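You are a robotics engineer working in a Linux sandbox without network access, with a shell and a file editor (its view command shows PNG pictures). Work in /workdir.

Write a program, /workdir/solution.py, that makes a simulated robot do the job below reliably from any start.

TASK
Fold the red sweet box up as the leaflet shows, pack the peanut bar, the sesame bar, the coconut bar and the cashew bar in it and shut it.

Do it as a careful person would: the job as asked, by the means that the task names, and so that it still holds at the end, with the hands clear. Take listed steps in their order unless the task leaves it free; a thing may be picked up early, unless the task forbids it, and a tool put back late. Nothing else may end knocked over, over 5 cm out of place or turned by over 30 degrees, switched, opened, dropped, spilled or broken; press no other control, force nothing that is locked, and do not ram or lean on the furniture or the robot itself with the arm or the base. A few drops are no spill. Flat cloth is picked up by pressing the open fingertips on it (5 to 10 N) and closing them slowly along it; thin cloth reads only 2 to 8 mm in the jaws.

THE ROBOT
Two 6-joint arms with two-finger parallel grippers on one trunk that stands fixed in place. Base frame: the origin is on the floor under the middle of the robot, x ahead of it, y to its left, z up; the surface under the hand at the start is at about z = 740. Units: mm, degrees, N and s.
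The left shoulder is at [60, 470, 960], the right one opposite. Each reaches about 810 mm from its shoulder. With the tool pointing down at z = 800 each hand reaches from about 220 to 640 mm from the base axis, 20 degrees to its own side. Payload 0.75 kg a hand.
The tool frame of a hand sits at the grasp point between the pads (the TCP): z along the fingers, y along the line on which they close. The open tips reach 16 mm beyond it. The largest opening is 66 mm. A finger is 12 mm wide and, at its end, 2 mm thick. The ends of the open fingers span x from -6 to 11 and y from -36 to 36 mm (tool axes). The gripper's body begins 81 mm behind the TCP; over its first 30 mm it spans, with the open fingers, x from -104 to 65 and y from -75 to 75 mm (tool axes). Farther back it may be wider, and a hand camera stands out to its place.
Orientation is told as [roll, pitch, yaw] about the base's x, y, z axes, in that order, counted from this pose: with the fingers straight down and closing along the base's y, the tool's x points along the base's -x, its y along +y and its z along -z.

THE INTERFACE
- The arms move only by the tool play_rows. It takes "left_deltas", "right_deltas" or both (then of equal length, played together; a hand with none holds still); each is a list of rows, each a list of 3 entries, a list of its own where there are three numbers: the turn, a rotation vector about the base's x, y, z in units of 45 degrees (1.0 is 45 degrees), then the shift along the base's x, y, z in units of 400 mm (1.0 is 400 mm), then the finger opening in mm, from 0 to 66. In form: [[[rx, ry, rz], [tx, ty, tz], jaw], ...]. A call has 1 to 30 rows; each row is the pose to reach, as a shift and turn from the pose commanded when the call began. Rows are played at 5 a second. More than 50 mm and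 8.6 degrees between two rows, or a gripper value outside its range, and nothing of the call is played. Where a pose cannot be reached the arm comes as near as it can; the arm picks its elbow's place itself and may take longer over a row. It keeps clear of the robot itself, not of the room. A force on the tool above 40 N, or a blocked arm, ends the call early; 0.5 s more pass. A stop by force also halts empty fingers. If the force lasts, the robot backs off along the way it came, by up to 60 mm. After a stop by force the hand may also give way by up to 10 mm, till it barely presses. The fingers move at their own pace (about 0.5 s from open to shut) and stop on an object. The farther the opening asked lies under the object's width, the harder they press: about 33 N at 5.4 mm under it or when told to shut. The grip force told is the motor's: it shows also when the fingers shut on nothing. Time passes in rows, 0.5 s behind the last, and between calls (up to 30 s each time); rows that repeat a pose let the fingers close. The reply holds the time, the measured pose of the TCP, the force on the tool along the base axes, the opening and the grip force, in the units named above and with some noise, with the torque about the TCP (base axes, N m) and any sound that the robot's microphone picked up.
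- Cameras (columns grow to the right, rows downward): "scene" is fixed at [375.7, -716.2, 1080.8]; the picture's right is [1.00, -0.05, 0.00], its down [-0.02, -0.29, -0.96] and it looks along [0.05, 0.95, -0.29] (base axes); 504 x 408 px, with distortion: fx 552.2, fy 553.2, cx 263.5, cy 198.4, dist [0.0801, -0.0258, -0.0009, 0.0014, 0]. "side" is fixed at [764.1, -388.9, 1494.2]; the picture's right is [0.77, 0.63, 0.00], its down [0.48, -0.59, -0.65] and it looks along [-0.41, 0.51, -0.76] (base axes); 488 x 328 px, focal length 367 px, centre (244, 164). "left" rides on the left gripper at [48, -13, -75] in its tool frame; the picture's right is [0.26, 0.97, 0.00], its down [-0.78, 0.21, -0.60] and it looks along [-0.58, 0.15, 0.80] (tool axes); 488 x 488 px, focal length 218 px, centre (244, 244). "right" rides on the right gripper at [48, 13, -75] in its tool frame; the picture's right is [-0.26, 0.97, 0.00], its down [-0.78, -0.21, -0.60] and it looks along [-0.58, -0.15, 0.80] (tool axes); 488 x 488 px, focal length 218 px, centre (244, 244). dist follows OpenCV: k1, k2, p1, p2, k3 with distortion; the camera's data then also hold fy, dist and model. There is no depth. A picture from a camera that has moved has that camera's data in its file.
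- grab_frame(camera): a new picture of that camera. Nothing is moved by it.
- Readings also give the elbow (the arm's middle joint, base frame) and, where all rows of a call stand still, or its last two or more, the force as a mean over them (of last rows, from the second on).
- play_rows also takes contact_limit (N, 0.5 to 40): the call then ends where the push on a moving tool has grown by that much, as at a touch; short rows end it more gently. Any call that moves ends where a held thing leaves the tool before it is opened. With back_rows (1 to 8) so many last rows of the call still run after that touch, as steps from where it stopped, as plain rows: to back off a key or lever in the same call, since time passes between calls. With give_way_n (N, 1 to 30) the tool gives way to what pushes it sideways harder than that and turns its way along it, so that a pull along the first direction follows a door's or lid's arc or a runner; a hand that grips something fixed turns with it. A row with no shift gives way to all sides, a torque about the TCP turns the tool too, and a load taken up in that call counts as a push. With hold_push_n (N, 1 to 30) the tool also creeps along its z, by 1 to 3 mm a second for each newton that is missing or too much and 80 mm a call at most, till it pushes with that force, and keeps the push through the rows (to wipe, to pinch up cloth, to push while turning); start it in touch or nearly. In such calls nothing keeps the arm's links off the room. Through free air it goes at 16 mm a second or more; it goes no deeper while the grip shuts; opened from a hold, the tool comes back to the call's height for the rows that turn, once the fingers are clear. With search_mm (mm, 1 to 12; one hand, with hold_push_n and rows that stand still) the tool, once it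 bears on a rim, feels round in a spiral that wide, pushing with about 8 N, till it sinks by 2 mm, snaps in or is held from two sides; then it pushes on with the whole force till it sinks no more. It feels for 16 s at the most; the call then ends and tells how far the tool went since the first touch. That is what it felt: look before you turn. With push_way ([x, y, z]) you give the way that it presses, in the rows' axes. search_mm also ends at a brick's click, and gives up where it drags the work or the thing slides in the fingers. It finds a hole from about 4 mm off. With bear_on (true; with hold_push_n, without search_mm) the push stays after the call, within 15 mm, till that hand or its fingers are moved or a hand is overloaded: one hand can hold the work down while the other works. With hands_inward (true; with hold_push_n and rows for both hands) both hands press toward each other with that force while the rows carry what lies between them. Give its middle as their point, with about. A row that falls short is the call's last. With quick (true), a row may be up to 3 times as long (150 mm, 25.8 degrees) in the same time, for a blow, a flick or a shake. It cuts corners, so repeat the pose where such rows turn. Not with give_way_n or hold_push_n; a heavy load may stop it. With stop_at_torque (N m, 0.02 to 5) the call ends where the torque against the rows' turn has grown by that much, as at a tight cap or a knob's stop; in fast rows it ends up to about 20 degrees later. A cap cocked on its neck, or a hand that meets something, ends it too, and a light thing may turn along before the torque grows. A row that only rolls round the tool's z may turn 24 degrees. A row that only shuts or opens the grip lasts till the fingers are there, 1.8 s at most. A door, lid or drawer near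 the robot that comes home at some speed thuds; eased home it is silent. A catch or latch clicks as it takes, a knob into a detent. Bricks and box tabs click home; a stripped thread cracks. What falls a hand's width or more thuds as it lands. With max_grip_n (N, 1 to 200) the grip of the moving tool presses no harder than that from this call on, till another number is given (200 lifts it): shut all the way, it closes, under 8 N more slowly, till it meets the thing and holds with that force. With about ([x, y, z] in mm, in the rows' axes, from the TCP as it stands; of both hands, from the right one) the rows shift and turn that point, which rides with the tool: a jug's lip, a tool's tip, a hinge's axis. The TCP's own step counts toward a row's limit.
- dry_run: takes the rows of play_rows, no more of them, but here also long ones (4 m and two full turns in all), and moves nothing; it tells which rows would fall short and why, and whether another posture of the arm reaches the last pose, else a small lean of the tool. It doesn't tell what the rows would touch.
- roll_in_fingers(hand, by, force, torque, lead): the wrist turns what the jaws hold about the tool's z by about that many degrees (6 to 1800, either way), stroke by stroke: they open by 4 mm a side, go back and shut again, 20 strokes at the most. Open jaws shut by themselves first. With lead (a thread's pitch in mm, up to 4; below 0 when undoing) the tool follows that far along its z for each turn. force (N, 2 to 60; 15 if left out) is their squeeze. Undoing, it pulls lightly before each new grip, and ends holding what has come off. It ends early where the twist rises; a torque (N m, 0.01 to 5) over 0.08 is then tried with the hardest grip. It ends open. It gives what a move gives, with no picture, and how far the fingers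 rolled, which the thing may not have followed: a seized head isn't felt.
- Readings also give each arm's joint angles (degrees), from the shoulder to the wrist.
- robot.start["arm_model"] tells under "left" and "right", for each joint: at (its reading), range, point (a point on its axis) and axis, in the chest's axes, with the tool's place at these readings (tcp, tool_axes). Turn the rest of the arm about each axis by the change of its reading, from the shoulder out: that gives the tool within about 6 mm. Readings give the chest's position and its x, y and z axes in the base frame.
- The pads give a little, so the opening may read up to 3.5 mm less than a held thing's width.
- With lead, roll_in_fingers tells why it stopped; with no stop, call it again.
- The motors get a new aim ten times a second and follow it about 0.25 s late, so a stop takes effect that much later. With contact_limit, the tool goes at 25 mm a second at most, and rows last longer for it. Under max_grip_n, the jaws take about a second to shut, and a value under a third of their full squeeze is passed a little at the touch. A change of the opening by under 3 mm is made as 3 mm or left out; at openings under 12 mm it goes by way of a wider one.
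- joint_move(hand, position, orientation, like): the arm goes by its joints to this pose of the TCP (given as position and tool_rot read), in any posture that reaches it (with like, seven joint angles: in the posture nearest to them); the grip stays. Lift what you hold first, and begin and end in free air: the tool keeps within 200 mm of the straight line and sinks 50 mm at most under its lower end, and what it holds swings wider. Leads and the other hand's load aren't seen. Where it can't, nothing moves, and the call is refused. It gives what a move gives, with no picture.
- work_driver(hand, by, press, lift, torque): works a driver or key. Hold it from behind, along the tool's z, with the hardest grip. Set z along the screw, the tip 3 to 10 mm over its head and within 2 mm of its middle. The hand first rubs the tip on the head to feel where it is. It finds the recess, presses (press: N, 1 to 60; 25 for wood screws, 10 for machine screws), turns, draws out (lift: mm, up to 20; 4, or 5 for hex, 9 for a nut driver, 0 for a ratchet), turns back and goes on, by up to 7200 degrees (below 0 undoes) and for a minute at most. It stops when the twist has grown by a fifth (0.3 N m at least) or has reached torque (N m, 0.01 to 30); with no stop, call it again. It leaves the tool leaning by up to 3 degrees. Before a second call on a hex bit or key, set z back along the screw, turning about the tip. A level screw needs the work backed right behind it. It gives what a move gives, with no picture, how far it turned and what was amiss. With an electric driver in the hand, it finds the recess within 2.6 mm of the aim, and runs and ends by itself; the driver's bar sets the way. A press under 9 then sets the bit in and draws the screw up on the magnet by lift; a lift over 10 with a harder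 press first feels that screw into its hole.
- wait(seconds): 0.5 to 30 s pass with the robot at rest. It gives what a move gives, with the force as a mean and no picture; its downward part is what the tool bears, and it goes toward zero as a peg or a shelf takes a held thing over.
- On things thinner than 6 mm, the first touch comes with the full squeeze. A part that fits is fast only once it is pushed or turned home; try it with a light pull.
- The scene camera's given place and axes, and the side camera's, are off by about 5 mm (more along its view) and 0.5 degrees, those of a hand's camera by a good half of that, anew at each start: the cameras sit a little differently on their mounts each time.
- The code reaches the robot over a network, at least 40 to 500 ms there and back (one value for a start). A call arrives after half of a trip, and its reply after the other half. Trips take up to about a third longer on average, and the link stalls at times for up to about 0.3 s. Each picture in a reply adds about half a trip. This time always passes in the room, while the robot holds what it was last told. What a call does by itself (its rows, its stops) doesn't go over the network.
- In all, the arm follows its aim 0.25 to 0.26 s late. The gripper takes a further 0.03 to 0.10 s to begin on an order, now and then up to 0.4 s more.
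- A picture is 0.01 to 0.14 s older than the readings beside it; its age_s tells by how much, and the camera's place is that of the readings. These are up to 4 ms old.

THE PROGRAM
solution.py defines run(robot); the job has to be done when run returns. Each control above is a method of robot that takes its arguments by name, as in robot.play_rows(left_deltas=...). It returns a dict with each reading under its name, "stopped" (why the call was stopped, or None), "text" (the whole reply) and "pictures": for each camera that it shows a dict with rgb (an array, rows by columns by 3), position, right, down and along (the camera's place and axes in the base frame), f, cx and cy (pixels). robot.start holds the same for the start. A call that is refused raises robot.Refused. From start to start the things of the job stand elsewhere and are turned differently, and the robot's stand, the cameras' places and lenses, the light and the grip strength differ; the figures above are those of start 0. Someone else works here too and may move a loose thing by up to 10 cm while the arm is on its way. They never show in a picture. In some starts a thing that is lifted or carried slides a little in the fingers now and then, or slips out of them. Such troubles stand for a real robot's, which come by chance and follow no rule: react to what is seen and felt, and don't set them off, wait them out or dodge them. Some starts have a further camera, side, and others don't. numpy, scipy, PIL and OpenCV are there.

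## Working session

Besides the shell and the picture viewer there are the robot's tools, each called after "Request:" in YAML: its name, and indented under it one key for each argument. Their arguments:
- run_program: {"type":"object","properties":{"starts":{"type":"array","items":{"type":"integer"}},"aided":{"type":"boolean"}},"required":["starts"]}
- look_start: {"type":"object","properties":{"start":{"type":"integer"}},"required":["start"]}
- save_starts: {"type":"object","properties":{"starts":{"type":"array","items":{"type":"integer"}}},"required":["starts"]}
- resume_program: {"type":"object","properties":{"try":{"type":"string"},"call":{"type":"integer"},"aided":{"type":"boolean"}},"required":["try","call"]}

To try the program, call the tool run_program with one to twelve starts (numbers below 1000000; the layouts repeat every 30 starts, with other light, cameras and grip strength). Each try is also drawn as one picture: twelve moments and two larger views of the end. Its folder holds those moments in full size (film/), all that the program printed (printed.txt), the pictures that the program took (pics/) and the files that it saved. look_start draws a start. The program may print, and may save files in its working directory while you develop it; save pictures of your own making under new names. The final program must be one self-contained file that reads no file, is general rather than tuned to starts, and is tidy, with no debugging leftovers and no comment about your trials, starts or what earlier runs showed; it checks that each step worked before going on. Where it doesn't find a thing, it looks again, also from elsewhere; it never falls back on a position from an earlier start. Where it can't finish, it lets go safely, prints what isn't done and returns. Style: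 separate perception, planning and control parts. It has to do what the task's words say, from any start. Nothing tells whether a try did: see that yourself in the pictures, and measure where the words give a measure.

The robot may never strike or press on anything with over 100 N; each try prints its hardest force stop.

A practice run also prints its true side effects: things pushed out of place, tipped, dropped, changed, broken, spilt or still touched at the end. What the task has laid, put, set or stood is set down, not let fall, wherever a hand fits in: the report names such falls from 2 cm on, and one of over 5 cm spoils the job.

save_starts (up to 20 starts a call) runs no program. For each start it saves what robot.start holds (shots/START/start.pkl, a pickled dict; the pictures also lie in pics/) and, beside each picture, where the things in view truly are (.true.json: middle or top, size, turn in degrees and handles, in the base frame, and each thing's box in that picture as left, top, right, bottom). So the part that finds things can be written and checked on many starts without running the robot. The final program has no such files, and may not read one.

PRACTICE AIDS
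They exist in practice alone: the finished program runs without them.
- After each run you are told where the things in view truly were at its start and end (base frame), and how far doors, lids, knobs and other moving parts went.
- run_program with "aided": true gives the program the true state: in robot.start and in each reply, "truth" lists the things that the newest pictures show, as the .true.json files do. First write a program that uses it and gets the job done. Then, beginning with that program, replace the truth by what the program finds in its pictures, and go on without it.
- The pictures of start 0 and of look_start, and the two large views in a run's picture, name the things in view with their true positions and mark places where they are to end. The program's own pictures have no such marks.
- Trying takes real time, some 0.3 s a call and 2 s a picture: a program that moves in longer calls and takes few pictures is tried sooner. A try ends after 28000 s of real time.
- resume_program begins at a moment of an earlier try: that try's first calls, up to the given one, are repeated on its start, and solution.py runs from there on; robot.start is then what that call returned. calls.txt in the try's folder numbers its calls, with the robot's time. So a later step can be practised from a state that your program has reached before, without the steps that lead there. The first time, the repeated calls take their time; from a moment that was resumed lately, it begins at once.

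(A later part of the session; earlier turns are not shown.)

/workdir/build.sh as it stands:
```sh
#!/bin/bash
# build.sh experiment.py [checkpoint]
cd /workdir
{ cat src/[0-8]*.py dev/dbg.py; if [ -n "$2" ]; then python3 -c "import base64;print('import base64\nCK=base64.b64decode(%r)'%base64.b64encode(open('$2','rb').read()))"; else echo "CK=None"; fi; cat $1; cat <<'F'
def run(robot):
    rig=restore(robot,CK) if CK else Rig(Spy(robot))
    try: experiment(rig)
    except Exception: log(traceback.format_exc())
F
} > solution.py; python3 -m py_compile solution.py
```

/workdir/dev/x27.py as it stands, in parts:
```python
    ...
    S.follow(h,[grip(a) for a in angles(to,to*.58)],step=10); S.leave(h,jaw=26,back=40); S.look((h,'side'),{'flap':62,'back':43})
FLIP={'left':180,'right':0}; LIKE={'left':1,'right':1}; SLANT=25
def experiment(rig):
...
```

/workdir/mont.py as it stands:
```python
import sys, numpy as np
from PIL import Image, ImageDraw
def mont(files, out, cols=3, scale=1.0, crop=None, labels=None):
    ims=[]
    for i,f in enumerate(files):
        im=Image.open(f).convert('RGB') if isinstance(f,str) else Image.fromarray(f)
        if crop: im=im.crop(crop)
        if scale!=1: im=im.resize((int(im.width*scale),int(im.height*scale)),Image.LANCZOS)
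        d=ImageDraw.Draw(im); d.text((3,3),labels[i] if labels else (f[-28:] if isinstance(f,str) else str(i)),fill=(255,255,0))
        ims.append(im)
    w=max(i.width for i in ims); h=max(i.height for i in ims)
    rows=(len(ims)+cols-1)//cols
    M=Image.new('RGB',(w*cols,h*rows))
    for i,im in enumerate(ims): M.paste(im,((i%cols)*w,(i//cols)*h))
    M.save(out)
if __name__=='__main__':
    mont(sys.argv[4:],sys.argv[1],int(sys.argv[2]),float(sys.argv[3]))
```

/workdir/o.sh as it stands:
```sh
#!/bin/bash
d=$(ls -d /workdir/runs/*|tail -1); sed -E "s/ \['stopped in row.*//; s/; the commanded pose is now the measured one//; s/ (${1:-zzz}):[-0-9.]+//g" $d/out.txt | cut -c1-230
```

```bash
cd /workdir && cat src/20_perception.py dev/dbg.py dev/fake.py dev/see.py dev/util.py
```

```text
# ==================================================================== perception

class View:
    """One picture with its camera.  eye and R are moved to their best estimates by World."""

    def __init__(self, name, picture):
        self.name, self.rgb = name, picture["rgb"]
        self.eye = self.told_eye = np.array(picture["position"], float)
        self.R = self.told_R = squared_up(np.transpose([picture[k] for k in ("right", "down", "along")]))
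        self.focal = vec(picture["f"], picture.get("fy") or picture["f"])
        self.centre = vec(picture["cx"], picture["cy"]) - 0.5
        self.dist = picture.get("dist")
        self.q = self.gap = None
        self.image = cv2.GaussianBlur(self.rgb.astype(np.float32), (0, 0), 0.7)
        r, g, b = cv2.split(self.image)
        self.size = vec(r.shape[1], r.shape[0])
        self.light = np.maximum(r, np.maximum(g, b))
        self.redness = r - np.maximum(g, b)
        self.red = ((self.redness > 0.22 * r + 4) & (g - b < 0.5 * self.redness)).astype(np.float32)
        self.dark = 0.27 * np.percentile(self.light, 85)

    def project(self, points):
        X = (points - self.eye) @ self.R
        depth = np.maximum(X[..., 2], 1e-3)
        x, y = X[..., 0] / depth, X[..., 1] / depth
        if self.dist is not None:
            k1, k2, p1, p2, k3 = self.dist
            r2 = np.minimum(x * x + y * y, 1)
            k = 1 + r2 * (k1 + r2 * (k2 + r2 * k3))
            x, y = x * k + 2 * p1 * x * y + p2 * (r2 + 2 * x * x), y * k + p1 * (r2 + 2 * y * y) + 2 * p2 * x * y
        return np.stack([x, y], -1) * self.focal + self.centre

    def rays(self, pixels):
        x = (np.asarray(pixels, float) - self.centre) / self.focal
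        if self.dist is not None and x.size:
            x = cv2.undistortPoints(x.reshape(-1, 1, 2), np.eye(3), vec(*self.dist)).reshape(x.shape)
        return np.concatenate([x, np.ones(x.shape[:-1] + (1,))], -1) @ self.R.T

    def shows(self, points, pixels, border=3):
        ahead = (points - self.eye) @ self.R[:, 2] > 25
        return ahead & (pixels > border).all(-1) & (pixels < self.size - 1 - border).all(-1)

    def slope(self, points, normals):
        """Pixels along each picture normal for a shift of each point by 1 mm along x, y, z."""
        X, n = (points - self.eye) @ self.R, normals * self.focal
        return np.c_[n / X[:, 2:], -(n * X[:, :2]).sum(1) / X[:, 2] ** 2] @ self.R.T


def sample(image, pixels):
    return map_coordinates(image, [pixels[..., 1], pixels[..., 0]], order=1, mode="nearest")


def across(view, points, tangents, inward):
    """Pixels of edge points, their picture normals pointing away from inward, and pixels per mm."""
    pixels = view.project(points)
    along = view.project(points + tangents) - pixels
    scale = np.linalg.norm(along, axis=1) + 1e-9
    normals = np.c_[along[:, 1], -along[:, 0]] / scale[:, None]
    normals *= -np.sign(((view.project(inward) - pixels) * normals).sum(1))[:, None]
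    return pixels, normals, scale


def steepest_fall(profiles, allowed, steps, least):
    """Where each profile (at half-pixel steps) falls most, and whether it falls enough."""
    fall, steps = profiles[:, 4:-8] - profiles[:, 8:-4], steps[6:-6]
    score = np.where(allowed, fall, 0) * (1 - 0.3 * (steps / steps[-1]) ** 2)
    rows, j = np.arange(len(score)), score.argmax(1)
    found = (score[rows, j] > least) & (j > 0) & (j < len(steps) - 1)
    j = np.clip(j, 1, len(steps) - 2)
    a, b, c = fall[rows, j - 1], fall[rows, j], fall[rows, j + 1]
    return steps[j] + 0.25 * np.clip((a - c) / np.minimum(a - 2 * b + c, -1e-6), -2, 2), found


def search_lines(pixels, normals, reach):
    steps = np.arange(-reach - 3, reach + 3.01, 0.5)
    return steps, pixels[:, None] + normals[:, None] * steps[None, :, None]


def box_edges(box, view, reach):
    """Match the outline of the box against the red in the picture.

    Returns the panels, points, picture normals, matched pixels and weights of the matches.
    """
    panel = RIM[:, 0].astype(int)
    axes = box.axes[panel]
    outer = np.einsum("nij,nj->ni", axes[:, :, :2], RIM[:, 1:3]) + box.origins[panel]
    tangent, face = np.einsum("nij,nj->ni", axes[:, :, :2], RIM[:, 3:5]), axes[:, :, 2]
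    outward = np.cross(tangent, face)
    inner_seen = (((view.eye - outer) * face).sum(1) > CARD / 2)[:, None]
    near, far = outer + face * CARD * inner_seen, outer + face * CARD * ~inner_seen
    rim_seen = ((view.eye - outer) * outward).sum(1) > 0
    rim_lit = (rim_seen & (outward[:, 2] > np.where(inner_seen, face, -face)[:, 2] - 0.3))[:, None]
    points = np.where(rim_lit, far, near)
    pixels, normals, scale = across(view, points, tangent, np.where(rim_lit, near, points - outward))
    dark_rim = np.where(rim_seen, np.abs(((view.project(far) - pixels) * normals).sum(1)), 0)[:, None]
    i = np.nonzero(view.shows(points, pixels) & (scale > 0.12))[0]
    sight = points[i] - view.eye
    i = i[box.first_hit(view.eye, sight)[1] > 1 - 1.5 / np.linalg.norm(sight, axis=1)]
    for beyond in (1.0, 3.0):
        i = i[box.first_hit(view.eye, view.rays(pixels[i] + normals[i] * (dark_rim[i] + beyond)))[0] < 0]
    steps, lines = search_lines(pixels[i], normals[i], reach)
    red = sample(view.red, lines)
    behind = sample(view.light, lines[:, 12:] + (normals[i] * dark_rim[i])[:, None])
    allowed = (red[:, :-12] > 0.5) & (red[:, 12:] < 0.5) & (behind > view.dark)
    shift, found = steepest_fall(sample(view.redness, lines), allowed, steps, 6)
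    i, shift = i[found], shift[found]
    return panel[i], points[i], normals[i], pixels[i] + normals[i] * shift[:, None], np.minimum(1, scale[i] * 4 / 3)


def finger_edges(view, p, R, reach):
    """Match the ends of the open fingers against the dark shapes in their own camera's picture."""
    s, points, tangents, inward = SIGN[view.name], [], [], []
    for side, near_x, far_x in ((-s, 13.7, -3.2), (s, 12.9, -5.9)):
        corners = [vec(x, side * view.gap / 2, z) for x, z in ((near_x, 0), (7.9, TIP_Z), (-2.3, TIP_Z), (far_x, 0))]
        for a, b in zip(corners, corners[1:]):
            for t in np.linspace(0.2, 0.8, 7):
                points.append(a + (b - a) * t)
                tangents.append(unit(b - a))
                inward.append(vec(TIP_X, a[1], 5))
    points = np.array(points) @ R.T + p
    pixels, normals, _ = across(view, points, np.array(tangents) @ R.T, np.array(inward) @ R.T + p)
    steps, lines = search_lines(pixels, normals, reach)
    light = sample(view.light, lines)
    allowed = (light[:, :-12] < 1.3 * view.dark) & (light[:, 12:] > 1.7 * light[:, :-12])
    shift, found = steepest_fall(-light, allowed, steps, 12)
    return points[found], normals[found], (pixels + normals * shift[:, None])[found]


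def find_blank(views):
    """x, y and yaw of the flat blank, by matching its shape to the red seen on the table."""
    cell = 5.0
    x, y = np.meshgrid(np.arange(-100, 900, cell), np.arange(-700, 700, cell))
    table = np.stack([x, y, np.full_like(x, TABLE + CARD)], -1)
    votes = np.zeros(x.shape, np.float32)
    for view in views:
        pixels = view.project(table)
        seen = view.shows(table, pixels) & (sample(view.light, pixels) > view.dark)
        votes += seen * (2 * sample(view.red, pixels) - 1) * (0.5 if view.name in HANDS else 1)
    half, best = 60, (-np.inf,)
    for yaw in range(-180, 180, 3):
        shape = np.zeros((2 * half + 1, 2 * half + 1), np.uint8)
        for outline in OUTLINES:
            corners = outline @ turn((0, 0, yaw))[:2, :2].T / cell + half
            cv2.fillConvexPoly(shape, np.int32(corners * 16), 1, shift=4)
        pattern = 2.0 * shape - cv2.dilate(shape, np.ones((7, 7), np.uint8))
        pattern[cv2.erode(shape, np.ones((9, 9), np.uint8)) > 0] = 0.3
        score = cv2.filter2D(votes, -1, pattern.astype(np.float32), borderType=cv2.BORDER_CONSTANT)
        score += 0.5 * pattern[pattern < 0].sum() * len(views)
        k = np.unravel_index(score.argmax(), score.shape)
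        best = max(best, (score[k], x[k], y[k], yaw))
    return best[1:]


class World:
    """One Gaussian estimate of the arms' reading errors, the cameras' mounts and the box."""

    ARM_SPREAD = [1.2, 0.8, 0.8, 2.8, 1.8, 3.0] + [2.5] * 3 + [0.3] * 3 + [3.0] * 3 + [0.3] * 3
    PART = {"left": slice(0, 18), "right": slice(18, 36), "scene": slice(36, 42), "side": slice(42, 48),
            "box": slice(48, 53 + len(PANELS))}

    def __init__(self, chains):
        self.chains = chains
        fixed = [6.0] * 3 + [0.5] * 3
        spread = self.ARM_SPREAD * 2 + fixed * 2 + [20, 20, 0.1, 0.05, 0.05, 5] + [0.3] * (len(PANELS) - 1)
        self.x = np.zeros(len(spread))
        self.x[self.PART["box"].start + 2] = TABLE
        self.cov = np.diag(np.square(spread))

    @property
    def box(self):
        return Box(self.x[self.PART["box"]])

    def slot(self, name):
        pose = {"x": 0, "y": 1, "z": 2, "roll": 3, "pitch": 4, "yaw": 5}
        return self.PART["box"].start + (pose[name] if name in pose else 5 + INDEX[name])

    def expect(self, name, value, spread):
        """Forget what was known of one number of the box and take this guess for it."""
        i = self.slot(name)
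        self.cov[i, :] = self.cov[:, i] = 0
        self.cov[i, i] = spread ** 2
        if value is not None:
            self.x[i] = value

    def spread(self, name):
        return np.sqrt(self.cov[self.slot(name), self.slot(name)])

    def tool(self, hand, q):
        """True pose of the TCP at these joint readings."""
        x, shoulder = self.x[self.PART[hand]], self.chains[hand].points[1]
        p, R = self.chains[hand].pose(q + x[:6])
        stand = turn(x[9:12])
        return stand @ (p - shoulder) + shoulder + x[6:9], stand @ R

    def joints(self, hand, p, R, near):
        """Joint readings at which the TCP truly has this pose, and by how much they miss it."""
        x, shoulder = self.x[self.PART[hand]], self.chains[hand].points[1]
        stand = turn(x[9:12]).T
        q, miss = self.chains[hand].solve(stand @ (p - x[6:9] - shoulder) + shoulder, stand @ R, near + x[:6])
        return q - x[:6], miss

    def place(self, view, jitter=np.zeros(6)):
        """Put the view's camera at its best estimate; returns how that depends on the unknowns."""
        part, D = self.PART[view.name], np.zeros((6, len(self.x)))
        x = self.x[part]
        if view.name in HANDS:
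            p, R = self.tool(view.name, view.q)
            offset, axes = camera_mount(view.name)
            view.eye, view.R = p + R @ (offset + x[12:15]), R @ turn(x[15:18]) @ axes
            chain, zero = self.chains[view.name], np.zeros((3, 3))
            D[:, part] = np.hstack([chain.jacobian(view.q + x[:6], view.eye), np.block(
                [[np.eye(3), -skew(view.eye - chain.points[1]) * DEG, R, zero], [zero, np.eye(3), zero, R]])])
        else:
            view.eye, view.R = view.told_eye + x[:3], turn(x[3:]) @ view.told_R
            D[:, part] = np.eye(6)
        view.eye, view.R = view.eye + jitter[:3], turn(jitter[3:]) @ view.R
        return D

    def absorb(self, views, reaches=(8, 5, 3, 3), fingers=False, jitter=1.0):
        """Refine all unknowns by these views; returns the number of good edge matches."""
        n, prior = len(self.x), np.r_[self.x, np.zeros(6 * len(views))]
        stiffness = np.diag(np.r_[np.zeros(n), np.tile(1 / np.square(jitter * vec(.4, .4, .4, .1, .1, .1)), len(views))])
        stiffness[:n, :n] = np.linalg.inv(self.cov)
        state = prior.copy()
        for reach in reaches:
            noise, matches = max(0.7, reach / 5), [None] * len(views)
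            for _ in range(4):
                box, normal, pull, good = self.box, stiffness.copy(), stiffness @ (prior - state), 0
                for k, view in enumerate(views):
                    own = slice(n + 6 * k, n + 6 * k + 6)
                    D = self.place(view, state[own])
                    if matches[k] is None:
                        matches[k] = self._match(box, view, reach, fingers)
                    J, miss, weight = self._linearise(box, view, D, *matches[k], len(state), own)
                    weight = weight / (1 + (miss / noise) ** 2) / (3 * noise ** 2)
                    normal += J.T @ (J * weight[:, None])
                    pull += J.T @ (weight * miss)
                    good += int((np.abs(miss) < 1).sum())
                state += np.linalg.solve(normal, pull)
                self.x = state[:n].copy()
        self.cov = np.linalg.inv(normal)[:n, :n]
        return good

    def _match(self, box, view, reach, fingers):
        panel, points, normals, pixels, weight = box_edges(box, view, reach)
        flat = np.einsum("ni,nij->nj", points - box.origins[panel], box.axes[panel])
        own = None
        if fingers and view.name in HANDS and view.gap > 60:
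            p, R = self._tool_of(view)
            tips, tip_normals, tip_pixels = finger_edges(view, p, R, reach)
            own = (tips - p) @ R, tip_normals, tip_pixels
        return (panel, flat, normals, pixels, weight), own

    def _tool_of(self, view):
        x, (offset, axes) = self.x[self.PART[view.name]], camera_mount(view.name)
        R = view.R @ (turn(x[15:18]) @ axes).T
        return view.eye - R @ (offset + x[12:15]), R

    def _linearise(self, box, view, D, edges, tips, size, own):
        panel, flat, normals, pixels, weight = edges
        points = np.einsum("nij,nj->ni", box.axes[panel], flat) + box.origins[panel]
        G, J, first = view.slope(points, normals), np.zeros((len(panel), size)), self.PART["box"].start
        J[:, own] = -np.c_[G, np.cross(points - view.eye, G) * DEG]
        J[:, :len(self.x)] = J[:, own] @ D
        J[:, first:first + 6] = np.c_[G, np.cross(points - box.p, G) * DEG]
        swing = (np.cross(box.hinges, points[:, None] - box.pivots) * G[:, None]).sum(2) * DEG
        J[:, first + 6:len(self.x)] = (swing * CARRIED_BY[panel])[:, 1:]
        miss = ((pixels - view.project(points)) * normals).sum(1)
        if tips is not None:
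            p, R = self._tool_of(view)
            points, mount = tips[0] @ R.T + p, self.PART[view.name].start + 12
            G, K = view.slope(points, tips[1]), np.zeros((len(points), size))
            K[:, mount:mount + 6] = -np.c_[G @ R, np.cross(points - view.eye, G) @ R * DEG]
            J, weight = np.vstack([J, K]), np.r_[weight, np.ones(len(K))]
            miss = np.r_[miss, ((tips[2] - view.project(points)) * tips[1]).sum(1)]
        return J, miss, weight


import pickle,time,traceback
np.set_printoptions(precision=1,suppress=True,linewidth=220)
def log(*a): open('out.txt','a').write(' '.join(f'{x:.1f}' if isinstance(x,float) else str(x) for x in a)+'\n')
SHORT={'front wall':'front','wall top':'top','inner wall':'inner','back wall':'back','lid flap':'flap','left lid wing':'left wing','right lid wing':'right wing'}
class Spy:
    """wraps robot: counts calls, keeps truth, logs odd lines"""
    def __init__(s,robot,n=0): s.r=robot; s.start=robot.start; s.Refused=robot.Refused; s.n=n; s.T={}; s.fresh=set(); s.note(robot.start); s.views=[]
    def note(s,r):
        s.fresh=set()
        for t in r.get('truth') or []:
            n=t['name'].replace('red sweet box','').strip(); n=SHORT.get(n,n) or 'box'; s.T[n]=t; s.fresh.add(n)
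    def __getattr__(s,k):
        def f(**a):
            r=getattr(s.r,k)(**a); s.n+=1; s.note(r)
            ex=[l for l in r['text'].split('\n') if not l.startswith(('time_s','left_','right_','chest','left joints allow','right joints allow','taken','stops so far'))]
            if ex or r['stopped']: log('  !call',s.n,'stopped',r['stopped'],ex)
            return r
        return f
    def tr(s,only=None):
        t=' '.join(f"{''.join(w[0] for w in n.split()) if ' ' in n else n}:{s.T[n]['now']:.1f}" for n in PANELS if n in s.fresh and abs(s.T[n].get('now',0))>0.5 and (only is None or n in only))
        if 'box' in s.fresh: b=s.T['box']; t+=f" box{np.int32(b['centre'])} y{wrap(b['yaw']+90):.0f}"+(f" TILT{b['tilt']}" if b['tilt'] else '')
        return t
def show(rig,tag='',hands=HANDS):
    s=''
    for h in hands:
        g=rig.goal(h); p=rig.pose(h,g.point); s+=f" {h[0]}{rig.world.box.local(p.at)} e{(p.at-g.at)@rig.world.box.R} f{np.int32(rig.arms[h].force@rig.world.box.R)} g{rig.arms[h].gap:.0f}"
    log(rig.robot.n,tag,s,rig.robot.tr())
def checkpoint(rig,name):
    pickle.dump((rig.robot.n,{k:v for k,v in rig.__dict__.items() if k not in('robot','reply','world','arms')},rig.world.x,rig.world.cov,{h:dict(a.__dict__,chain=a.chain.__dict__,goal=a.goal and a.goal.__dict__) for h,a in rig.arms.items()}),open(name+'.ck','wb'))
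    log('CHECKPOINT',name,rig.robot.n)
def restore(robot,data):
    n,d,x,cov,arms=pickle.loads(data); rig=Rig.__new__(Rig); rig.__dict__.update(d); rig.robot=Spy(robot,n); rig.reply=robot.start; rig.arms={}
    for h,a in arms.items():
        A=Arm.__new__(Arm); A.__dict__.update(a); A.chain=Chain.__new__(Chain); A.chain.__dict__.update(a['chain']); A.goal=a['goal'] and Pose(**a['goal']); rig.arms[h]=A
    rig.world=World({h:a.chain for h,a in rig.arms.items()}); rig.world.x=x; rig.world.cov=cov
    return rig
_view=Rig.view
def _logged_view(rig,name,picture=None):
    v=_view(rig,name,picture); r=rig.robot
    pickle.dump(dict(name=name,pic=dict(rgb=v.rgb,position=v.told_eye,right=v.told_R[:,0],down=v.told_R[:,1],along=v.told_R[:,2],f=v.focal[0],fy=v.focal[1],cx=v.centre[0]+.5,cy=v.centre[1]+.5,dist=v.dist),q=v.q,gap=v.gap,x=rig.world.x,cov=rig.world.cov,T={n:r.T[n] for n in r.fresh},n=r.n,qs={h:(a.q,a.gap) for h,a in rig.arms.items()},chains={h:a.chain.__dict__ for h,a in rig.arms.items()}),open('views.pkl','ab'))
    return v
Rig.view=_logged_view
def calibrate(rig):
    W=rig.world; vs=[rig.view(n,p) for n,p in rig.robot.start['pictures'].items()]
    x,y,yaw=find_blank(vs)
    for n,val,sp in (('x',x,15),('y',y,15),('yaw',yaw,4)): W.expect(n,val,sp)
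    W.absorb([v for v in vs if v.name not in HANDS],(10,6,3))
    W.absorb([v for v in vs if v.name in HANDS],(24,16,10,6,3,3),fingers=True)
    c=W.box.p
    for (dx,dy,z),(r,p,y) in (((-20,150,870),(40,0,0)),((-30,130,830),(20,-15,-35)),((-20,150,800),(45,10,25))):
        rig.move({h:Pose((c[0]+dx,c[1]+s*dy,z),attitude(-s*r,p,s*y),66) for h,s in SIGN.items()})
        log('cal',W.absorb([rig.view(h) for h in HANDS],(12,8,5,3,3),fingers=True),W.box.state[:6]); show(rig)
_call=Rig.call
def _logged_call(rig,control,**a):
    ok=_call(rig,control,**a); rec={'n':rig.robot.n,'ok':ok,'stopped':rig.reply['stopped']}
    for h,A in rig.arms.items():
        if h+'_torque' in rig.reply:
            rec[h]=dict(q=A.q,cmd=A.chain.solve(*A.command,A.q)[0],w=np.r_[rig.reply[h+'_force'],rig.reply[h+'_torque']],J=A.chain.jacobian(A.q),lean=A.lean.copy(),trail=A.trail.copy(),moved=h+'_deltas' in a)
    pickle.dump(rec,open('states.pkl','ab')); return ok
Rig.call=_logged_call
_play=Rig._play
def _checked_play(rig,rows,free,options):
    W=rig.world; B=W.box; msg=''
    for h,ps in rows.items():
        q=rig.arms[h].q; worst={}; q4=999; o=OTHER[h]
        for k,p in enumerate(ps):
            q,miss=W.joints(h,p.tcp,p.R,q); q4=min(q4,abs(q[4])); P=p.outline()
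            if k%2 and k!=len(ps)-1: continue
            d={'stand':np.maximum(P[:,0]-STAND_FRONT,P[:,2]-STAND_TOP).min()-10,'table':P[-len(GRIPPER):,2].min()-TABLE-22,'hand':cKDTree((rows[o][k] if o in rows else rig.goal(o)).outline()).query(P,distance_upper_bound=80)[0].min()-25,'leaflet':(605+0.55*(P[:,2]-TABLE)-P[:,0]).min()-5}
            if free and k>2: d.update({n:x+1.4 for n,x in zip(PANELS,B.distances(P))})
            for n,x in d.items(): worst[n]=min(worst.get(n,1e9),x)
            worst['limit']=min(worst.get('limit',1e9),np.minimum(q-W.chains[h].limits[0],W.chains[h].limits[1]-q).min()-6)
        bad={n:round(float(x)) for n,x in worst.items() if x<0}
        if q4<15: bad['q4']=round(q4)
        if bad: msg+=f' {h} {bad}'
    if msg: log('   ? call',rig.robot.n+1,msg)
    return _play(rig,rows,free,options)
Rig._play=_checked_play
def _note(S,tag): show(S.rig,str(tag),[h for h in HANDS if not (S.rig.goal(h).push[2]<-15 and S.rig.goal(h).jaw==0)])
Skills.note=_note
def _look(S,cams=('side',),expect={}):
    rig=S.rig; W=rig.world
    for n,a in expect.items(): W.expect(n,a,1)
    if type(rig.robot.r).__name__=='Fake': return
    vs=[rig.view(c) for c in cams]
    for n in PANELS:
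        if n!='base' and n in rig.robot.fresh: W.expect(n,rig.robot.T[n]['now'],0.3)
    for n,sp in (('x',4),('y',4),('yaw',1.5)): W.expect(n,None,sp)
    g=W.absorb(vs,(14,8,5,3,3)); log(rig.robot.n,'look',cams,g,W.box.state[[0,1,5]],rig.robot.tr())
Skills.look=_look
def snap(rig,*cams):
    if type(rig.robot.r).__name__!='Fake':
        for c in cams: rig.view(c)
"""python3 dev/fake.py experiment.py x y yaw : kinematics only"""
exec(open('/workdir/dev/util.py').read())
exec(open('/workdir/dev/dbg.py').read())
def log(*a): print(*[f'{x:.1f}' if isinstance(x,float) else x for x in a])
Arm.give=lambda *a:2*np.eye(3); Rig.call=_call; Skills.note=lambda S,t: print('  -',t,*[f"{h[0]}{np.int32(S.rig.arms[h].q)}" for h in HANDS])
Arm.learn=lambda *a:None; Arm.sag=lambda s:np.zeros(6); Arm.FRICTION=np.zeros(6); Arm.STIFFNESS=np.ones(6)*1e9; Arm.read=lambda s,r:None; Arm.gap=66
class Fake:
    fake=1; Refused=RuntimeError
    def __init__(s): s.start=start_views(2)[0]; s.rows=0
    def play_rows(s,**a):
        for h in HANDS:
            if h+'_deltas' in a:
                A=s.rig.arms[h]; D=a[h+'_deltas']; s.rows+=len(D); R0=turn(-45*vec(*D[-1][0]))@A.command[1]; p0=A.command[0]-400*vec(*D[-1][1]); pp,Rp=p0,R0
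                for r,t,j in D:
                    p,R=p0+400*vec(*t),turn(45*vec(*r))@R0; A.q=A.chain.solve(p,R,A.q)[0]
                    if np.linalg.norm(p-pp)>48 or np.linalg.norm(turn_of(R@Rp.T))>8.4: print('   LONG ROW')
                    pp,Rp=p,R
                A.gap=D[-1][2]
        return dict(stopped=None,text='time_s')
    def wait(s,**a): return dict(stopped=None,text='time_s')
_init=Arm.__init__
def init(s,hand,chain,reply): s.q=chain.at.copy(); s.force=np.zeros(3); _init(s,hand,chain,reply)
Arm.__init__=init
F=Fake(); rig=F.rig=Rig(Spy(F)); CK=None
for n,v in zip(('x','y','yaw'),sys.argv[2:]): rig.world.expect(n,float(v),1)
checkpoint=lambda *a:None; calibrate=lambda *a:None
exec(open(sys.argv[1]).read()); t=time.time(); experiment(rig); print('calls',rig.robot.n,'rows',F.rows,'cpu %.0f'%(time.time()-t))
"""python3 dev/see.py run camera n1,n2.. [scale] [x0,y0,x1,y1] [draw]: montage of the views taken at/after these call numbers"""
exec(open('/workdir/dev/util.py').read())
d=last_run() if sys.argv[1]=='last' else glob.glob(f'/workdir/runs/{sys.argv[1]}_*')[0]
V=load_views(d); ims=[]; labs=[]; scale=float(sys.argv[4]) if len(sys.argv)>4 else 1
for cam in sys.argv[2].split(','):
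    for n in sys.argv[3].split(','):
        r=min((r for r in V if r['name']==cam),key=lambda r:abs(r['n']-int(n))); W,v=revive(r)
        im=draw(W.box,v,scale) if 'draw' in sys.argv else cv2.resize((255*(v.rgb/255.)**0.75).astype(np.uint8),None,fx=scale,fy=scale,interpolation=cv2.INTER_CUBIC)
        if len(sys.argv)>5 and ',' in sys.argv[5]:
            x0,y0,x1,y1=[int(float(a)*scale) for a in sys.argv[5].split(',')]; im=im[y0:y1,x0:x1]
        ims.append(np.ascontiguousarray(im)); labs.append(f"{cam} {r['n']}")
mont(ims,'/workdir/tmp/see.png',min(len(ims),max(1,1500//ims[0].shape[1])),labels=labs)
import sys,pickle,glob,json,time,os
sys.path.insert(0,'/workdir')
from mont import mont
for _f in sorted(glob.glob('/workdir/src/[0-8]*.py')): exec(compile(open(_f).read(),_f,'exec'))
np.set_printoptions(precision=2,suppress=True,linewidth=220)
K6=[0,1,3,4,5,6]
def draw(box,v,scale=1,gamma=0.8):
    im=cv2.resize((255*(v.rgb/255.)**gamma).astype(np.uint8),None,fx=scale,fy=scale).copy(); k=RIM[:,0].astype(int)
    n=box.axes[k][:,:,2]; P=np.einsum('nij,nj->ni',box.axes[k][:,:,:2],RIM[:,1:3])+box.origins[k]; P=P+n*CARD*(((v.eye-P)*n).sum(1)>0)[:,None]
    vis=(box.first_hit(v.eye,P-v.eye)[1]>1-2/np.linalg.norm(P-v.eye,axis=1))&((P-v.eye)@v.R[:,2]>20)
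    for p in (v.project(P[vis])+.5)*scale-.5: cv2.circle(im,(int(round(p[0])),int(round(p[1]))),max(0,int(scale)-1),(0,255,255),-1)
    return im
def start_views(s):
    d=pickle.load(open(f'/workdir/shots/{s}/start.pkl','rb'))
    ch={h:Chain(d['arm_model'][h],d['chest position'],d['chest axes']) for h in HANDS}
    vs=[View(n,p) for n,p in d['pictures'].items()]
    for v in vs:
        if v.name in HANDS:
            o,a=camera_mount(v.name); R=v.told_R@a.T; v.q=ch[v.name].solve(v.told_eye-R@o,R,ch[v.name].at)[0]; v.gap=66
    T={}
    for f in glob.glob(f'/workdir/shots/{s}/pics/*.true.json'):
        for t in json.load(open(f))['things']: T[t['name']]=t
    return d,ch,vs,T
def load_views(d):
    out=[]
    with open(d+'/views.pkl','rb') as f:
        while True:
            try: out.append(pickle.load(f))
            except EOFError: return out
def revive(r):
    ch={}
    for h,c in r['chains'].items(): ch[h]=Chain.__new__(Chain); ch[h].__dict__.update(c)
    W=World(ch); W.x=r['x'].copy(); W.cov=r['cov'].copy(); v=View(r['name'],r['pic']); v.q=r['q']; v.gap=r['gap']; W.place(v); return W,v
def last_run(): return sorted(glob.glob('/workdir/runs/*'))[-1]
def load_states(d):
    out=[]
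    with open(d+'/states.pkl','rb') as f:
        while True:
            try: out.append(pickle.load(f))
            except EOFError: return out
```

View /workdir/start0/pics/000_scene.png

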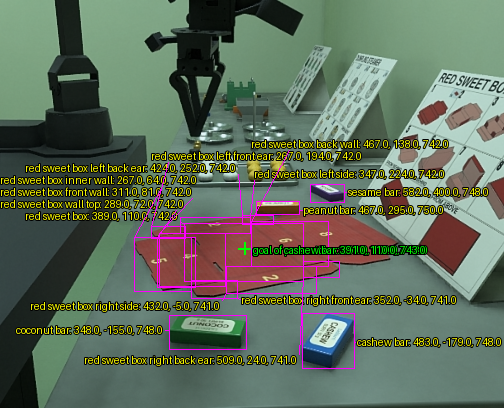

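```bash
cd /workdir && sed -i 's/SLANT=25/SLANT=0/' dev/x27.py && timeout 500 python3 dev/fake.py dev/x27.py 390 47 -81 2>&1 | tail -50
```

```text
   ? call 4  left {'q4': 14}
   ? call 5  left {'q4': 14}
   ? call 6  left {'q4': 14}
  - tipped l[ 65  51  54  -5  87 -14] r[36 51 76 50 44  1]
   ? call 9  left {'q4': 14}
   ? call 10  left {'q4': 14}
  - lifted l[45 41 93 42 25 10] r[ 21  31 103  71  58 -35]
  - pinched l[45 41 93 42 25 10] r[ 19  33 104  72  58 -39]
  - held l[45 41 93 42 25 10] r[52 47 41  1 89 43]
left
   ? call 21  right {'limit': -2}
   ? call 22  right {'limit': -2}
   ? call 23  right {'limit': -3}
  - held l[45 41 93 42 25 10] r[  35   42   67   28   55 -103]
  - at 99 l[45 41 93 42 25 10] r[29 46 65 41 60 42]
  - at 129 l[45 41 93 42 25 10] r[29 46 66 41 59 26]
  - at 143 l[45 41 93 42 25 10] r[29 45 67 41 59 19]
  - held l[45 41 93 42 25 10] r[29 45 67 41 59 19]
right
  - held l[45 41 93 42 25 10] r[ 43  21 104  37  47 125]
   ? call 39  right {'flap': 0}
  - at 99 l[45 41 93 42 25 10] r[ 40  19 115  57  38 -53]
  - at 129 l[45 41 93 42 25 10] r[ 40  20 114  57  38 -38]
  - at 143 l[45 41 93 42 25 10] r[ 39  20 114  57  39 -31]
  - held l[45 41 93 42 25 10] r[ 39  20 114  57  39 -31]
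   ? call 48  right {'hand': -16, 'limit': -2}
  - held l[45 41 93 42 25 10] r[ 59  65  35 -36 119  43]
   ? call 50  right {'hand': -16}
calls 51 rows 529 cpu 3
```

```bash
cd /workdir && ./build.sh dev/x27.py runs/034_start2/shut.ck && echo ok
```

```text
ok
```

Request:
resume_program:
  try: "034_start2"
  call: 238
  aided: true

```text
start 2: the program ran to its end; ended at 655 s after 53 calls; force stops 2, the hardest at 40 N; side effects: none; picture: runs/039_start2/film.png
truly, at the start (base frame, mm): red sweet box middle [380.0, -21.0, 741.0], turned -91.0 degrees; peanut bar middle [338.0, 253.0, 748.0], turned -105.0 degrees; red sweet box inside top [381.0, -21.0, 743.0], turned -91.0 degrees; sesame bar middle [489.0, 209.0, 748.0], turned 85.0 degrees; coconut bar middle [281.0, -263.0, 748.0], turned 62.0 degrees; cashew bar middle [376.0, -287.0, 748.0], turned 52.0 degrees; red sweet box right side middle [377.0, -144.0, 741.0], turned to 0.0 degrees (shut 90.0, open 0.0); red sweet box right back ear middle [459.0, -145.0, 741.0], turned to 0.0 degrees (shut 90.0, open 0.0); red sweet box right front ear middle [292.0, -141.0, 741.0], turned to -0.0 degrees (shut 90.0, open 0.0); red sweet box back wall middle [463.0, -24.0, 741.0], turned to -0.0 degrees (shut 90.0, open 0.0); red sweet box right lid wing middle [541.0, -138.0, 741.0], turned to 0.0 degrees (shut 90.0, open 0.0); red sweet box front wall middle [296.0, -19.0, 741.0], turned to -0.0 degrees (shut 90.0, open 0.0); red sweet box wall top middle [273.0, -19.0, 741.0], turned to -0.0 degrees (shut 90.0, open 0.0); red sweet box inner wall middle [249.0, -18.0, 741.0], turned to 0.0 degrees (shut 90.0, open 0.0); red sweet box lid middle [541.0, -26.0, 741.0], turned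 to -0.0 degrees (shut 90.0, open 0.0); red sweet box left front ear middle [298.0, 103.0, 741.0], turned to -0.0 degrees (shut 90.0, open 0.0)
truly, at the end (base frame, mm): red sweet box middle [397.0, 38.0, 741.0], turned -177.0 degrees; peanut bar middle [338.0, 253.0, 748.0], turned -105.0 degrees; red sweet box inside top [397.0, 37.0, 743.0], turned -177.0 degrees; sesame bar middle [494.0, 212.0, 748.0], turned 89.0 degrees; coconut bar middle [281.0, -263.0, 748.0], turned 62.0 degrees; cashew bar middle [376.0, -287.0, 748.0], turned 52.0 degrees; red sweet box lid flap middle [408.0, -195.0, 761.0], turned to 0.0 degrees (shut 90.0, open 0.0); red sweet box front wall middle [394.0, 116.0, 755.0], turned to 41.1 degrees (shut 90.0, open 0.0); red sweet box inner wall middle [393.0, 119.0, 789.0], turned to 66.3 degrees (shut 90.0, open 0.0); red sweet box wall top middle [393.0, 133.0, 772.0], turned to 29.3 degrees (shut 90.0, open 0.0); red sweet box left front ear middle [472.0, 105.0, 764.0], turned to 80.0 degrees (shut 90.0, open 0.0); red sweet box lid middle [405.0, -122.0, 753.0], turned to -0.5 degrees (shut 90.0, open 0.0); red sweet box left side middle [501.0, 43.0, 762.0], turned to 84.7 degrees (shut 90.0, open 0.0); red sweet box back wall middle [401.0, -45.0, 744.0], turned to 6.8 degrees (shut 90.0, open 0.0); red sweet box left back ear middle [481.0, -22.0, 764.0], turned to 79.0 degrees (shut 90.0, open 0.0); red sweet box right front ear middle [309.0, 98.0, 769.0], turned to 79.3 degrees (shut 90.0, open 0.0)
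truly, parts that move: red sweet box right side turns from 90 (shut) to 0 (open) degrees: 0 at the start, 0 to 87.6 on the way, 69.7 at the end; red sweet box right back ear turns from 90 (shut) to 0 (open) degrees: 0 at the start, 0 to 80.1 on the way, 79.7 at the end; red sweet box right front ear turns from 90 (shut) to 0 (open) degrees: -0 at the start, -0 to 84.4 on the way, 79.3 at the end; red sweet box back wall turns from 90 (shut) to 0 (open) degrees: -0 at the start, -0 to 8.1 on the way, 6.8 at the end; red sweet box right lid wing turns from 90 (shut) to 0 (open) degrees: 0 at the start, 0 to 0.1 on the way, 0.1 at the end; red sweet box front wall turns from 90 (shut) to 0 (open) degrees: -0 at the start, -0 to 90.7 on the way, 41.1 at the end; red sweet box wall top turns from 90 (shut) to 0 (open) degrees: -0 at the start, -0 to 60.3 on the way, 29.3 at the end; red sweet box inner wall turns from 90 (shut) to 0 (open) degrees: 0 at the start, 0 to 123.7 on the way, 66.3 at the end
```

```bash
cd /workdir && ./o.sh 'lbe|rbe'
```

```text
   ? call 241  right {'hand': -1}
   ? call 242  right {'hand': -1}
   ? call 243  right {'hand': -1}
   ? call 244  right {'hand': -1} left {'hand': -1}
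246 F12  l[-65.1  -1.   24.7] e[-0.6  0.2 -1.3] f[-2 -2 18] g8 r[-62.5 -87.8  44.9] e[-3.7 -2.8 -2.6] f[-4  2 13] g0 front:90.6 top:59.9 inner:119.5 ls:87.5 rs:87.5 box[391  47 741] y-81
   ? call 247  right {'hand': -1} left {'hand': -1}
249 F17  l[-65.1  -0.9  24.6] e[-0.3  0.3 -1.6] f[-6 -4 14] g8 r[-62.3 -87.8  44.8] e[-3.5 -2.8 -2.7] f[ 0  0 18] g0 front:90.6 top:60.0 inner:119.3 ls:87.6 rs:87.6 box[391  47 741] y-81
   ? call 250  right {'hand': -1} left {'hand': -1}
252 F22  l[-65.1  -0.8  24.6] e[-0.2  0.4 -1.7] f[-6 -4 12] g9 r[-62.2 -87.7  44.7] e[-3.4 -2.7 -2.8] f[-2  1 26] g0 front:90.6 top:60.2 inner:119.1 ls:87.6 rs:87.6 box[391  47 741] y-81
   ? call 253  right {'hand': -1} left {'hand': -1}
255 F26  l[-65.1  -0.7  24.6] e[-0.3  0.5 -1.7] f[-5 -3 12] g9 r[-62.2 -87.6  44.7] e[-3.4 -2.6 -2.8] f[ 0  0 31] g0 front:90.6 top:60.3 inner:119.1 ls:87.6 rs:87.6 box[391  47 741] y-81
   ? call 256  right {'hand': -1} left {'hand': -1}
258 F29  l[-65.1  -0.7  24.5] e[-0.3  0.5 -1.8] f[-3 -3 12] g9 r[-62.2 -87.4  44.6] e[-3.4 -2.4 -2.9] f[ 0  0 35] g0 front:90.6 top:60.3 inner:119.1 ls:87.6 rs:87.6 box[391  47 741] y-81
   ? call 259  right {'hand': -7}
   ? call 260  right {'hand': -8}
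   ? call 261  left {'inner': 0}
264 look ('left', 'right', 'side') 597 [389.   46.9 -80.9] front:52.7 top:34.1 inner:73.2 ls:87.8 lfe:85.4 rs:86.4 rfe:84.4 box[392  47 742] y-81
CHECKPOINT locked 264
   ? call 269  left {'q4': 10}
   ? call 270  left {'q4': 10}
   ? call 271  left {'q4': 10}
   ? call 272  left {'q4': 10}
   ? call 273  left {'q4': 10}
   ? call 274  left {'q4': 10}
275 tipped  l[  18.5 -128.8   68.5] e[  3.6 -26.1  -3.4] f[-16  -4   0] g11 back:7.2 ls:85.5 rs:69.4 rfe:81.3 box[392  48 749] y-81 TILT7
  !call 277 stopped stopped in row 1 (left hand): the held thing left the tool
   ? call 279  left {'q4': 10}
   ? call 280  left {'q4': 10}
283 look ('left', 'right', 'side') 307 [391.   46.7 -81.8] front:37.6 top:30.6 inner:67.0 back:2.8 ls:85.5 rs:69.6 rfe:79.4 box[394  51 744] y-82 TILT2
CHECKPOINT pitched 283
   ? call 285  left {'q4': 13}
   ? call 290  right {'table': -25}
  !call 290 stopped stopped in row 12 (right hand): the force on the tool passed its limit at 40 N (the readings are from after the stop)
  !call 291 stopped stopped in row 7 (left hand): the force on the tool passed its limit at 40 N (the readings are from after the stop)
Traceback (most recent call last):
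  File "solution.py", line 1278, in run
    try: experiment(rig)
         ~~~~~~~~~~^^^^^
  File "solution.py", line 1273, in experiment
    pitch_back(S); checkpoint(rig,'pitched'); back_up(S); checkpoint(rig,'back')
                                              ~~~~~~~^^^
  File "solution.py", line 1248, in back_up
    S.go(h,a,back=40); S.follow(h,[under(k0+3,17),under(34,21)],step=8); snap(rig,'side',h); S.note('lifted')
    ~~~~^^^^^^^^^^^^^
  File "solution.py", line 920, in go
    raise Trouble(f"the {hand} hand was stopped on its way")
<run_path>.Trouble: the right hand was stopped on its way
```

```bash
cd /workdir && tail -22 dev/x26.py; sed -E "s/ \['stopped in row.*//; s/ (lbe|rbe):[-0-9.]+//g" runs/038_start2/out.txt | cut -c1-230; ls runs/038_start2; sed -E "s/ (lbe|rbe):[-0-9.]+//g" runs/034_start2/out.txt | cut -c1-200 | tail -30
```

```text
    a=under(f0,46); S.go(h,a.shifted(-8*U),back=20); S.follow(h,[a],step=4); F=2*U
    for f,t in ((65,48),(78,53),(fe,57)):
        F=S.drive(h,[under(f,t)],U,F+U); S.note(f'f{f} F{F@U:.1f}')
    F=F-2*UP; S.follow(h,[grip(b0,4).but(push=F)]*3); S.note('gap')
    for b,du,dw in ((b0+8,-1,-1),(92,-1,-1),(104,-1,-1),(116,0,-1),(130,0,-1),(145,1,0),(160,1,1),(170,1,1),(179.5,0,1)):
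        F=S.drive(h,[grip(b)]*2,[U,UP] if b<125 else U,F+du*U+dw*UP); S.note(f'{b:.0f} F{F@box.R}')
        if b in (130,170): snap(rig,'side',o)
    g=rig.goal(h); S.follow(h,[g.but(jaw=0)]*4); snap(rig,'side',o); S.note('shut'); checkpoint(rig,'shut')
    S.follow(h,[grip(180,top=90).but(jaw=0,push=F-8*UP)]); S.dwell(3); snap(rig,'side',o); S.note('held')
    S.leave(h,jaw=40,back=50); S.look((h,'side','scene')); S.unpress(OTHER[h])
def experiment(rig):
    S=Skills(rig); h='left'; o='right'; box=S.box; W=rig.world
    g=rig.goal(h); g=g.but(at=rig.pose(h,g.point).at,jaw=0,push=-8*UP)
    S.follow(h,[g]); S.unpress(o); S.look((o,'side')); box=S.box; snap(rig,'side'); S.note('free')
    here=rig.pose(h); u=box.local(here.at)[0]; log('u',u)
    p=Pose(box.at(u+1.5,-85,47.5),box.R@leaning(35,-65,90))
    S.go(o,p.shifted(8*UP),back=20); snap(rig,o,h,'side'); S.note('over')
    for F in (5,10,15,20,25,30,35):
        S.follow(o,[p.but(push=-F*UP)]); S.dwell(2); snap(rig,'side'); show(rig,f'F{F}')
        if rig.robot.T['top']['now']>86: break
    snap(rig,o); S.unpress(o); snap(rig,'side'); S.note('up'); S.rest(o)
    S.leave(h,jaw=36,back=50); S.look((h,'side','scene')); checkpoint(rig,'rolled')
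242 look ('right', 'side') 224 [389.7  47.2 -81. ] front:90.6 top:59.4 inner:119.9 ls:87.4 rs:87.4 box[391  47 741] y-81
243 free  l[-64.7   2.5  24.7] e[-0.7  0.3 -1.2] f[-4 -3 18] g8 r[48.3  2.5 56.8] e[ 1.7  0.1 -7.2] f[-2  2 -3] g0 front:90.6 top:59.5 inner:119.8 ls:87.4 rs:87.4 box[391  47 741] y-81
u -59.7
250 over  l[-64.7   2.6  24.6] e[-0.7  0.4 -1.3] f[-3 -2 18] g8 r[-58.9 -86.9  56.1] e[-0.7 -1.9  0.6] f[0 0 0] g0 front:90.6 top:59.9 inner:119.5 ls:87.5 rs:87.5 rfe:90.0 box[391  47 742] y-81
253 F5  l[-64.8   3.1  24.5] e[-0.9  0.8 -1.4] f[-2 -1 17] g8 r[-57.5 -85.6  49.4] e[ 0.7 -0.6  1.9] f[ 0  0 12] g0 front:90.6 top:60.4 inner:119.0 ls:87.6 rs:87.6 rfe:90.0 box[391  47 742] y-81
256 F10  l[-64.8   3.   24.4] e[-0.9  0.8 -1.5] f[-2 -1 18] g8 r[-57.8 -85.2  49.1] e[ 0.4 -0.2  1.6] f[ 5 -1 18] g0 front:90.6 top:61.0 inner:118.4 ls:87.6 rs:87.6 rfe:90.0 box[391  48 742] y-81
259 F15  l[-64.9   3.1  24.3] e[-1.   0.9 -1.6] f[-2 -1 17] g8 r[-57.8 -85.   48.9] e[ 0.4 -0.   1.4] f[ 9 -5 22] g0 front:90.4 top:62.6 inner:117.0 ls:87.6 rs:87.6 rfe:89.8 box[391  48 742] y-82
262 F20  l[-65.2   3.3  23.4] e[-1.3  1.1 -2.6] f[ 0 -1 16] g8 r[-57.8 -85.   48.2] e[ 0.4 -0.   0.7] f[13 -7 27] g0 front:90.1 top:68.1 inner:111.9 ls:87.9 rs:87.9 rfe:89.6 box[391  48 742] y-82
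  !call 263 stopped None ['heard: click, click']
265 F25  l[-65.3   3.7  21.8] e[-1.4  1.5 -4.1] f[ 2  2 15] g9 r[-57.5 -84.8  46.7] e[ 0.7  0.2 -0.8] f[ 8 -3 33] g0 front:89.6 top:82.9 inner:97.7 ls:88.6 rs:88.6 rfe:89.5 box[392  48 742] y-82
  !call 266 stopped stopped in row 2 (right hand): the force on the tool passed its limit at 40 N (the readings are from after the stop); the commanded pose is now the measured one
Traceback (most recent call last):
  File "solution.py", line 1211, in run
    try: experiment(rig)
         ~~~~~~~~~~^^^^^
  File "solution.py", line 1205, in experiment
    S.follow(o,[p.but(push=-F*UP)]); S.dwell(2); snap(rig,'side'); show(rig,f'F{F}')
    ~~~~~~~~^^^^^^^^^^^^^^^^^^^^^^^
  File "solution.py", line 936, in follow
    raise Trouble(f"the {hand} hand was stopped: {self.rig.stop}")
<run_path>.Trouble: the right hand was stopped: stopped in row 2 (right hand): the force on the tool passed its limit at 40 N (the readings are from after the stop); the commanded pose is now the measured one

calls.txt
film
film.png
out.txt
pics
printed.txt
solution.py
states.pkl
views.pkl
210 f78 F3.6  l[-69.6   0.2  25.8] e[ 0.1  0.2 -1.9] f[-1  2  3] g66 front:74.4 top:20.3 inner:46.9 ls:81.0 lfe:86.1 rfe:85.8 box[393  45 741] y-81
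211 f86 F4.1  l[-65.2   0.2  26.9] e[ 0.8  0.2 -1.6] f[-1  1  4] g66 front:84.2 top:20.3 inner:46.9 ls:81.0 lfe:88.3 rfe:88.2 box[393  45 741] y-81
212 gap  l[-63.1  -2.3  27. ] e[ 2.9 -2.3 -1.4] f[0 0 4] g37 front:88.3 top:20.2 inner:46.9 ls:80.8 lfe:89.2 rfe:89.2 box[393  45 741] y-81
215 75 F[-1.7 -0.  -0. ]  l[-64.5  -0.7  28.6] e[ 1.5 -0.7  0.2] f[-1  0 -7] g35 front:86.9 top:22.7 inner:53.7 ls:80.8 lfe:88.9 rfe:88.8 box[393  45 741] y-81
216 92 F[-2.9 -0.  -1.8]  l[-65.1   1.7  29.6] e[0.8 1.7 1.2] f[ 0 -1 -3] g32 front:85.8 top:26.9 inner:63.4 ls:80.8 lfe:88.6 rfe:88.6 box[393  45 741] y-81
217 104 F[-2.6 -0.  -4.4]  l[-67.    2.   29.8] e[-1.   2.   1.4] f[-1 -1 -2] g30 front:83.2 top:30.2 inner:72.6 ls:80.8 lfe:88.0 rfe:87.9 box[393  45 741] y-81
218 116 F[-2.5 -0.  -6. ]  l[-65.9   2.5  29.1] e[0.1 2.5 0.6] f[-5 -6  9] g26 front:84.7 top:32.2 inner:84.0 ls:81.4 lfe:88.4 rfe:88.4 box[393  45 741] y-81
  !call 219 stopped stopped in row 3 (left hand): the held thing left the tool; the commanded pose is now the measured one ['stopped in row 3 (left hand): the held thing left the tool; the commanded p
221 130 F[-2.9 -0.  -7. ]  l[-65.2   2.2  28.9] e[0.8 2.2 0.5] f[ 6  1 -1] g25 front:86.2 top:33.8 inner:94.2 ls:83.2 lfe:88.8 rfe:88.8 box[393  45 741] y-81
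224 145 F[-2.2 -0.  -7. ]  l[-64.7   1.5  26.1] e[ 0.7  1.5 -2.4] f[-2 -3  8] g21 front:88.9 top:36.7 inner:111.0 ls:84.7 rs:84.7 rfe:89.4 box[393  45 741] y-81
   ? call 225  left {'hand': 0}
   ? call 226  left {'hand': 0}
   ? call 227  left {'hand': 0}
  !call 227 stopped stopped in row 1 (left hand): the held thing left the tool; the commanded pose is now the measured one ['stopped in row 1 (left hand): the held thing left the tool; the commanded p
   ? call 228  right {'hand': -3}
   ? call 229  left {'hand': -2}
  !call 229 stopped stopped in row 3 (left hand): the held thing left the tool; the commanded pose is now the measured one ['stopped in row 3 (left hand): the held thing left the tool; the commanded p
   ? call 230  right {'hand': -1}
   ? call 231  left {'hand': 0}
231 160 F[-3.3 -0.  -6. ]  l[-65.1  -1.   26.3] e[-0.4 -1.  -2.3] f[ 0 -2 -1] g16 front:89.8 top:38.4 inner:120.5 ls:86.7 rs:86.7 rfe:89.5 box[391  47 741] y-81
232 170 F[-2.4 -0.  -5. ]  l[-64.1  -0.9  26.1] e[ 0.2 -0.9 -2.5] f[12  5  0] g14 front:90.5 top:38.6 inner:123.7 ls:86.8 rs:86.7 rfe:89.8 box[391  47 741] y-81
235 180 F[-2.6 -0.  -4. ]  l[-63.7  -1.   26.3] e[ 0.4 -1.  -2.3] f[15  6  0] g12 front:90.6 top:42.1 inner:124.0 ls:86.9 rs:86.9 rfe:89.9 box[391  47 741] y-81
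238 shut  l[-64.5  -1.2  25.9] e[-0.4 -1.2 -2.7] f[11  5  0] g10 front:90.6 top:48.8 inner:123.7 ls:87.1 rs:87.1 rfe:89.9 box[391  47 741] y-81
CHECKPOINT shut 238
   ? call 239  left {'hand': -11}
242 held  front:90.6 top:59.7 inner:119.7 ls:87.5 rs:87.4 rfe:90.0 box[391  47 741] y-81
   ? call 243  left {'hand': -11, 'inner': 0}
246 look ('left', 'side', 'scene') 498 [388.5  47.4 -81.1] front:52.7 top:32.2 inner:73.2 ls:87.4 lfe:85.1 rfe:84.4 box[391  48 741] y-81
   ? call 247  right {'hand': -18}
CHECKPOINT rolled 247
```

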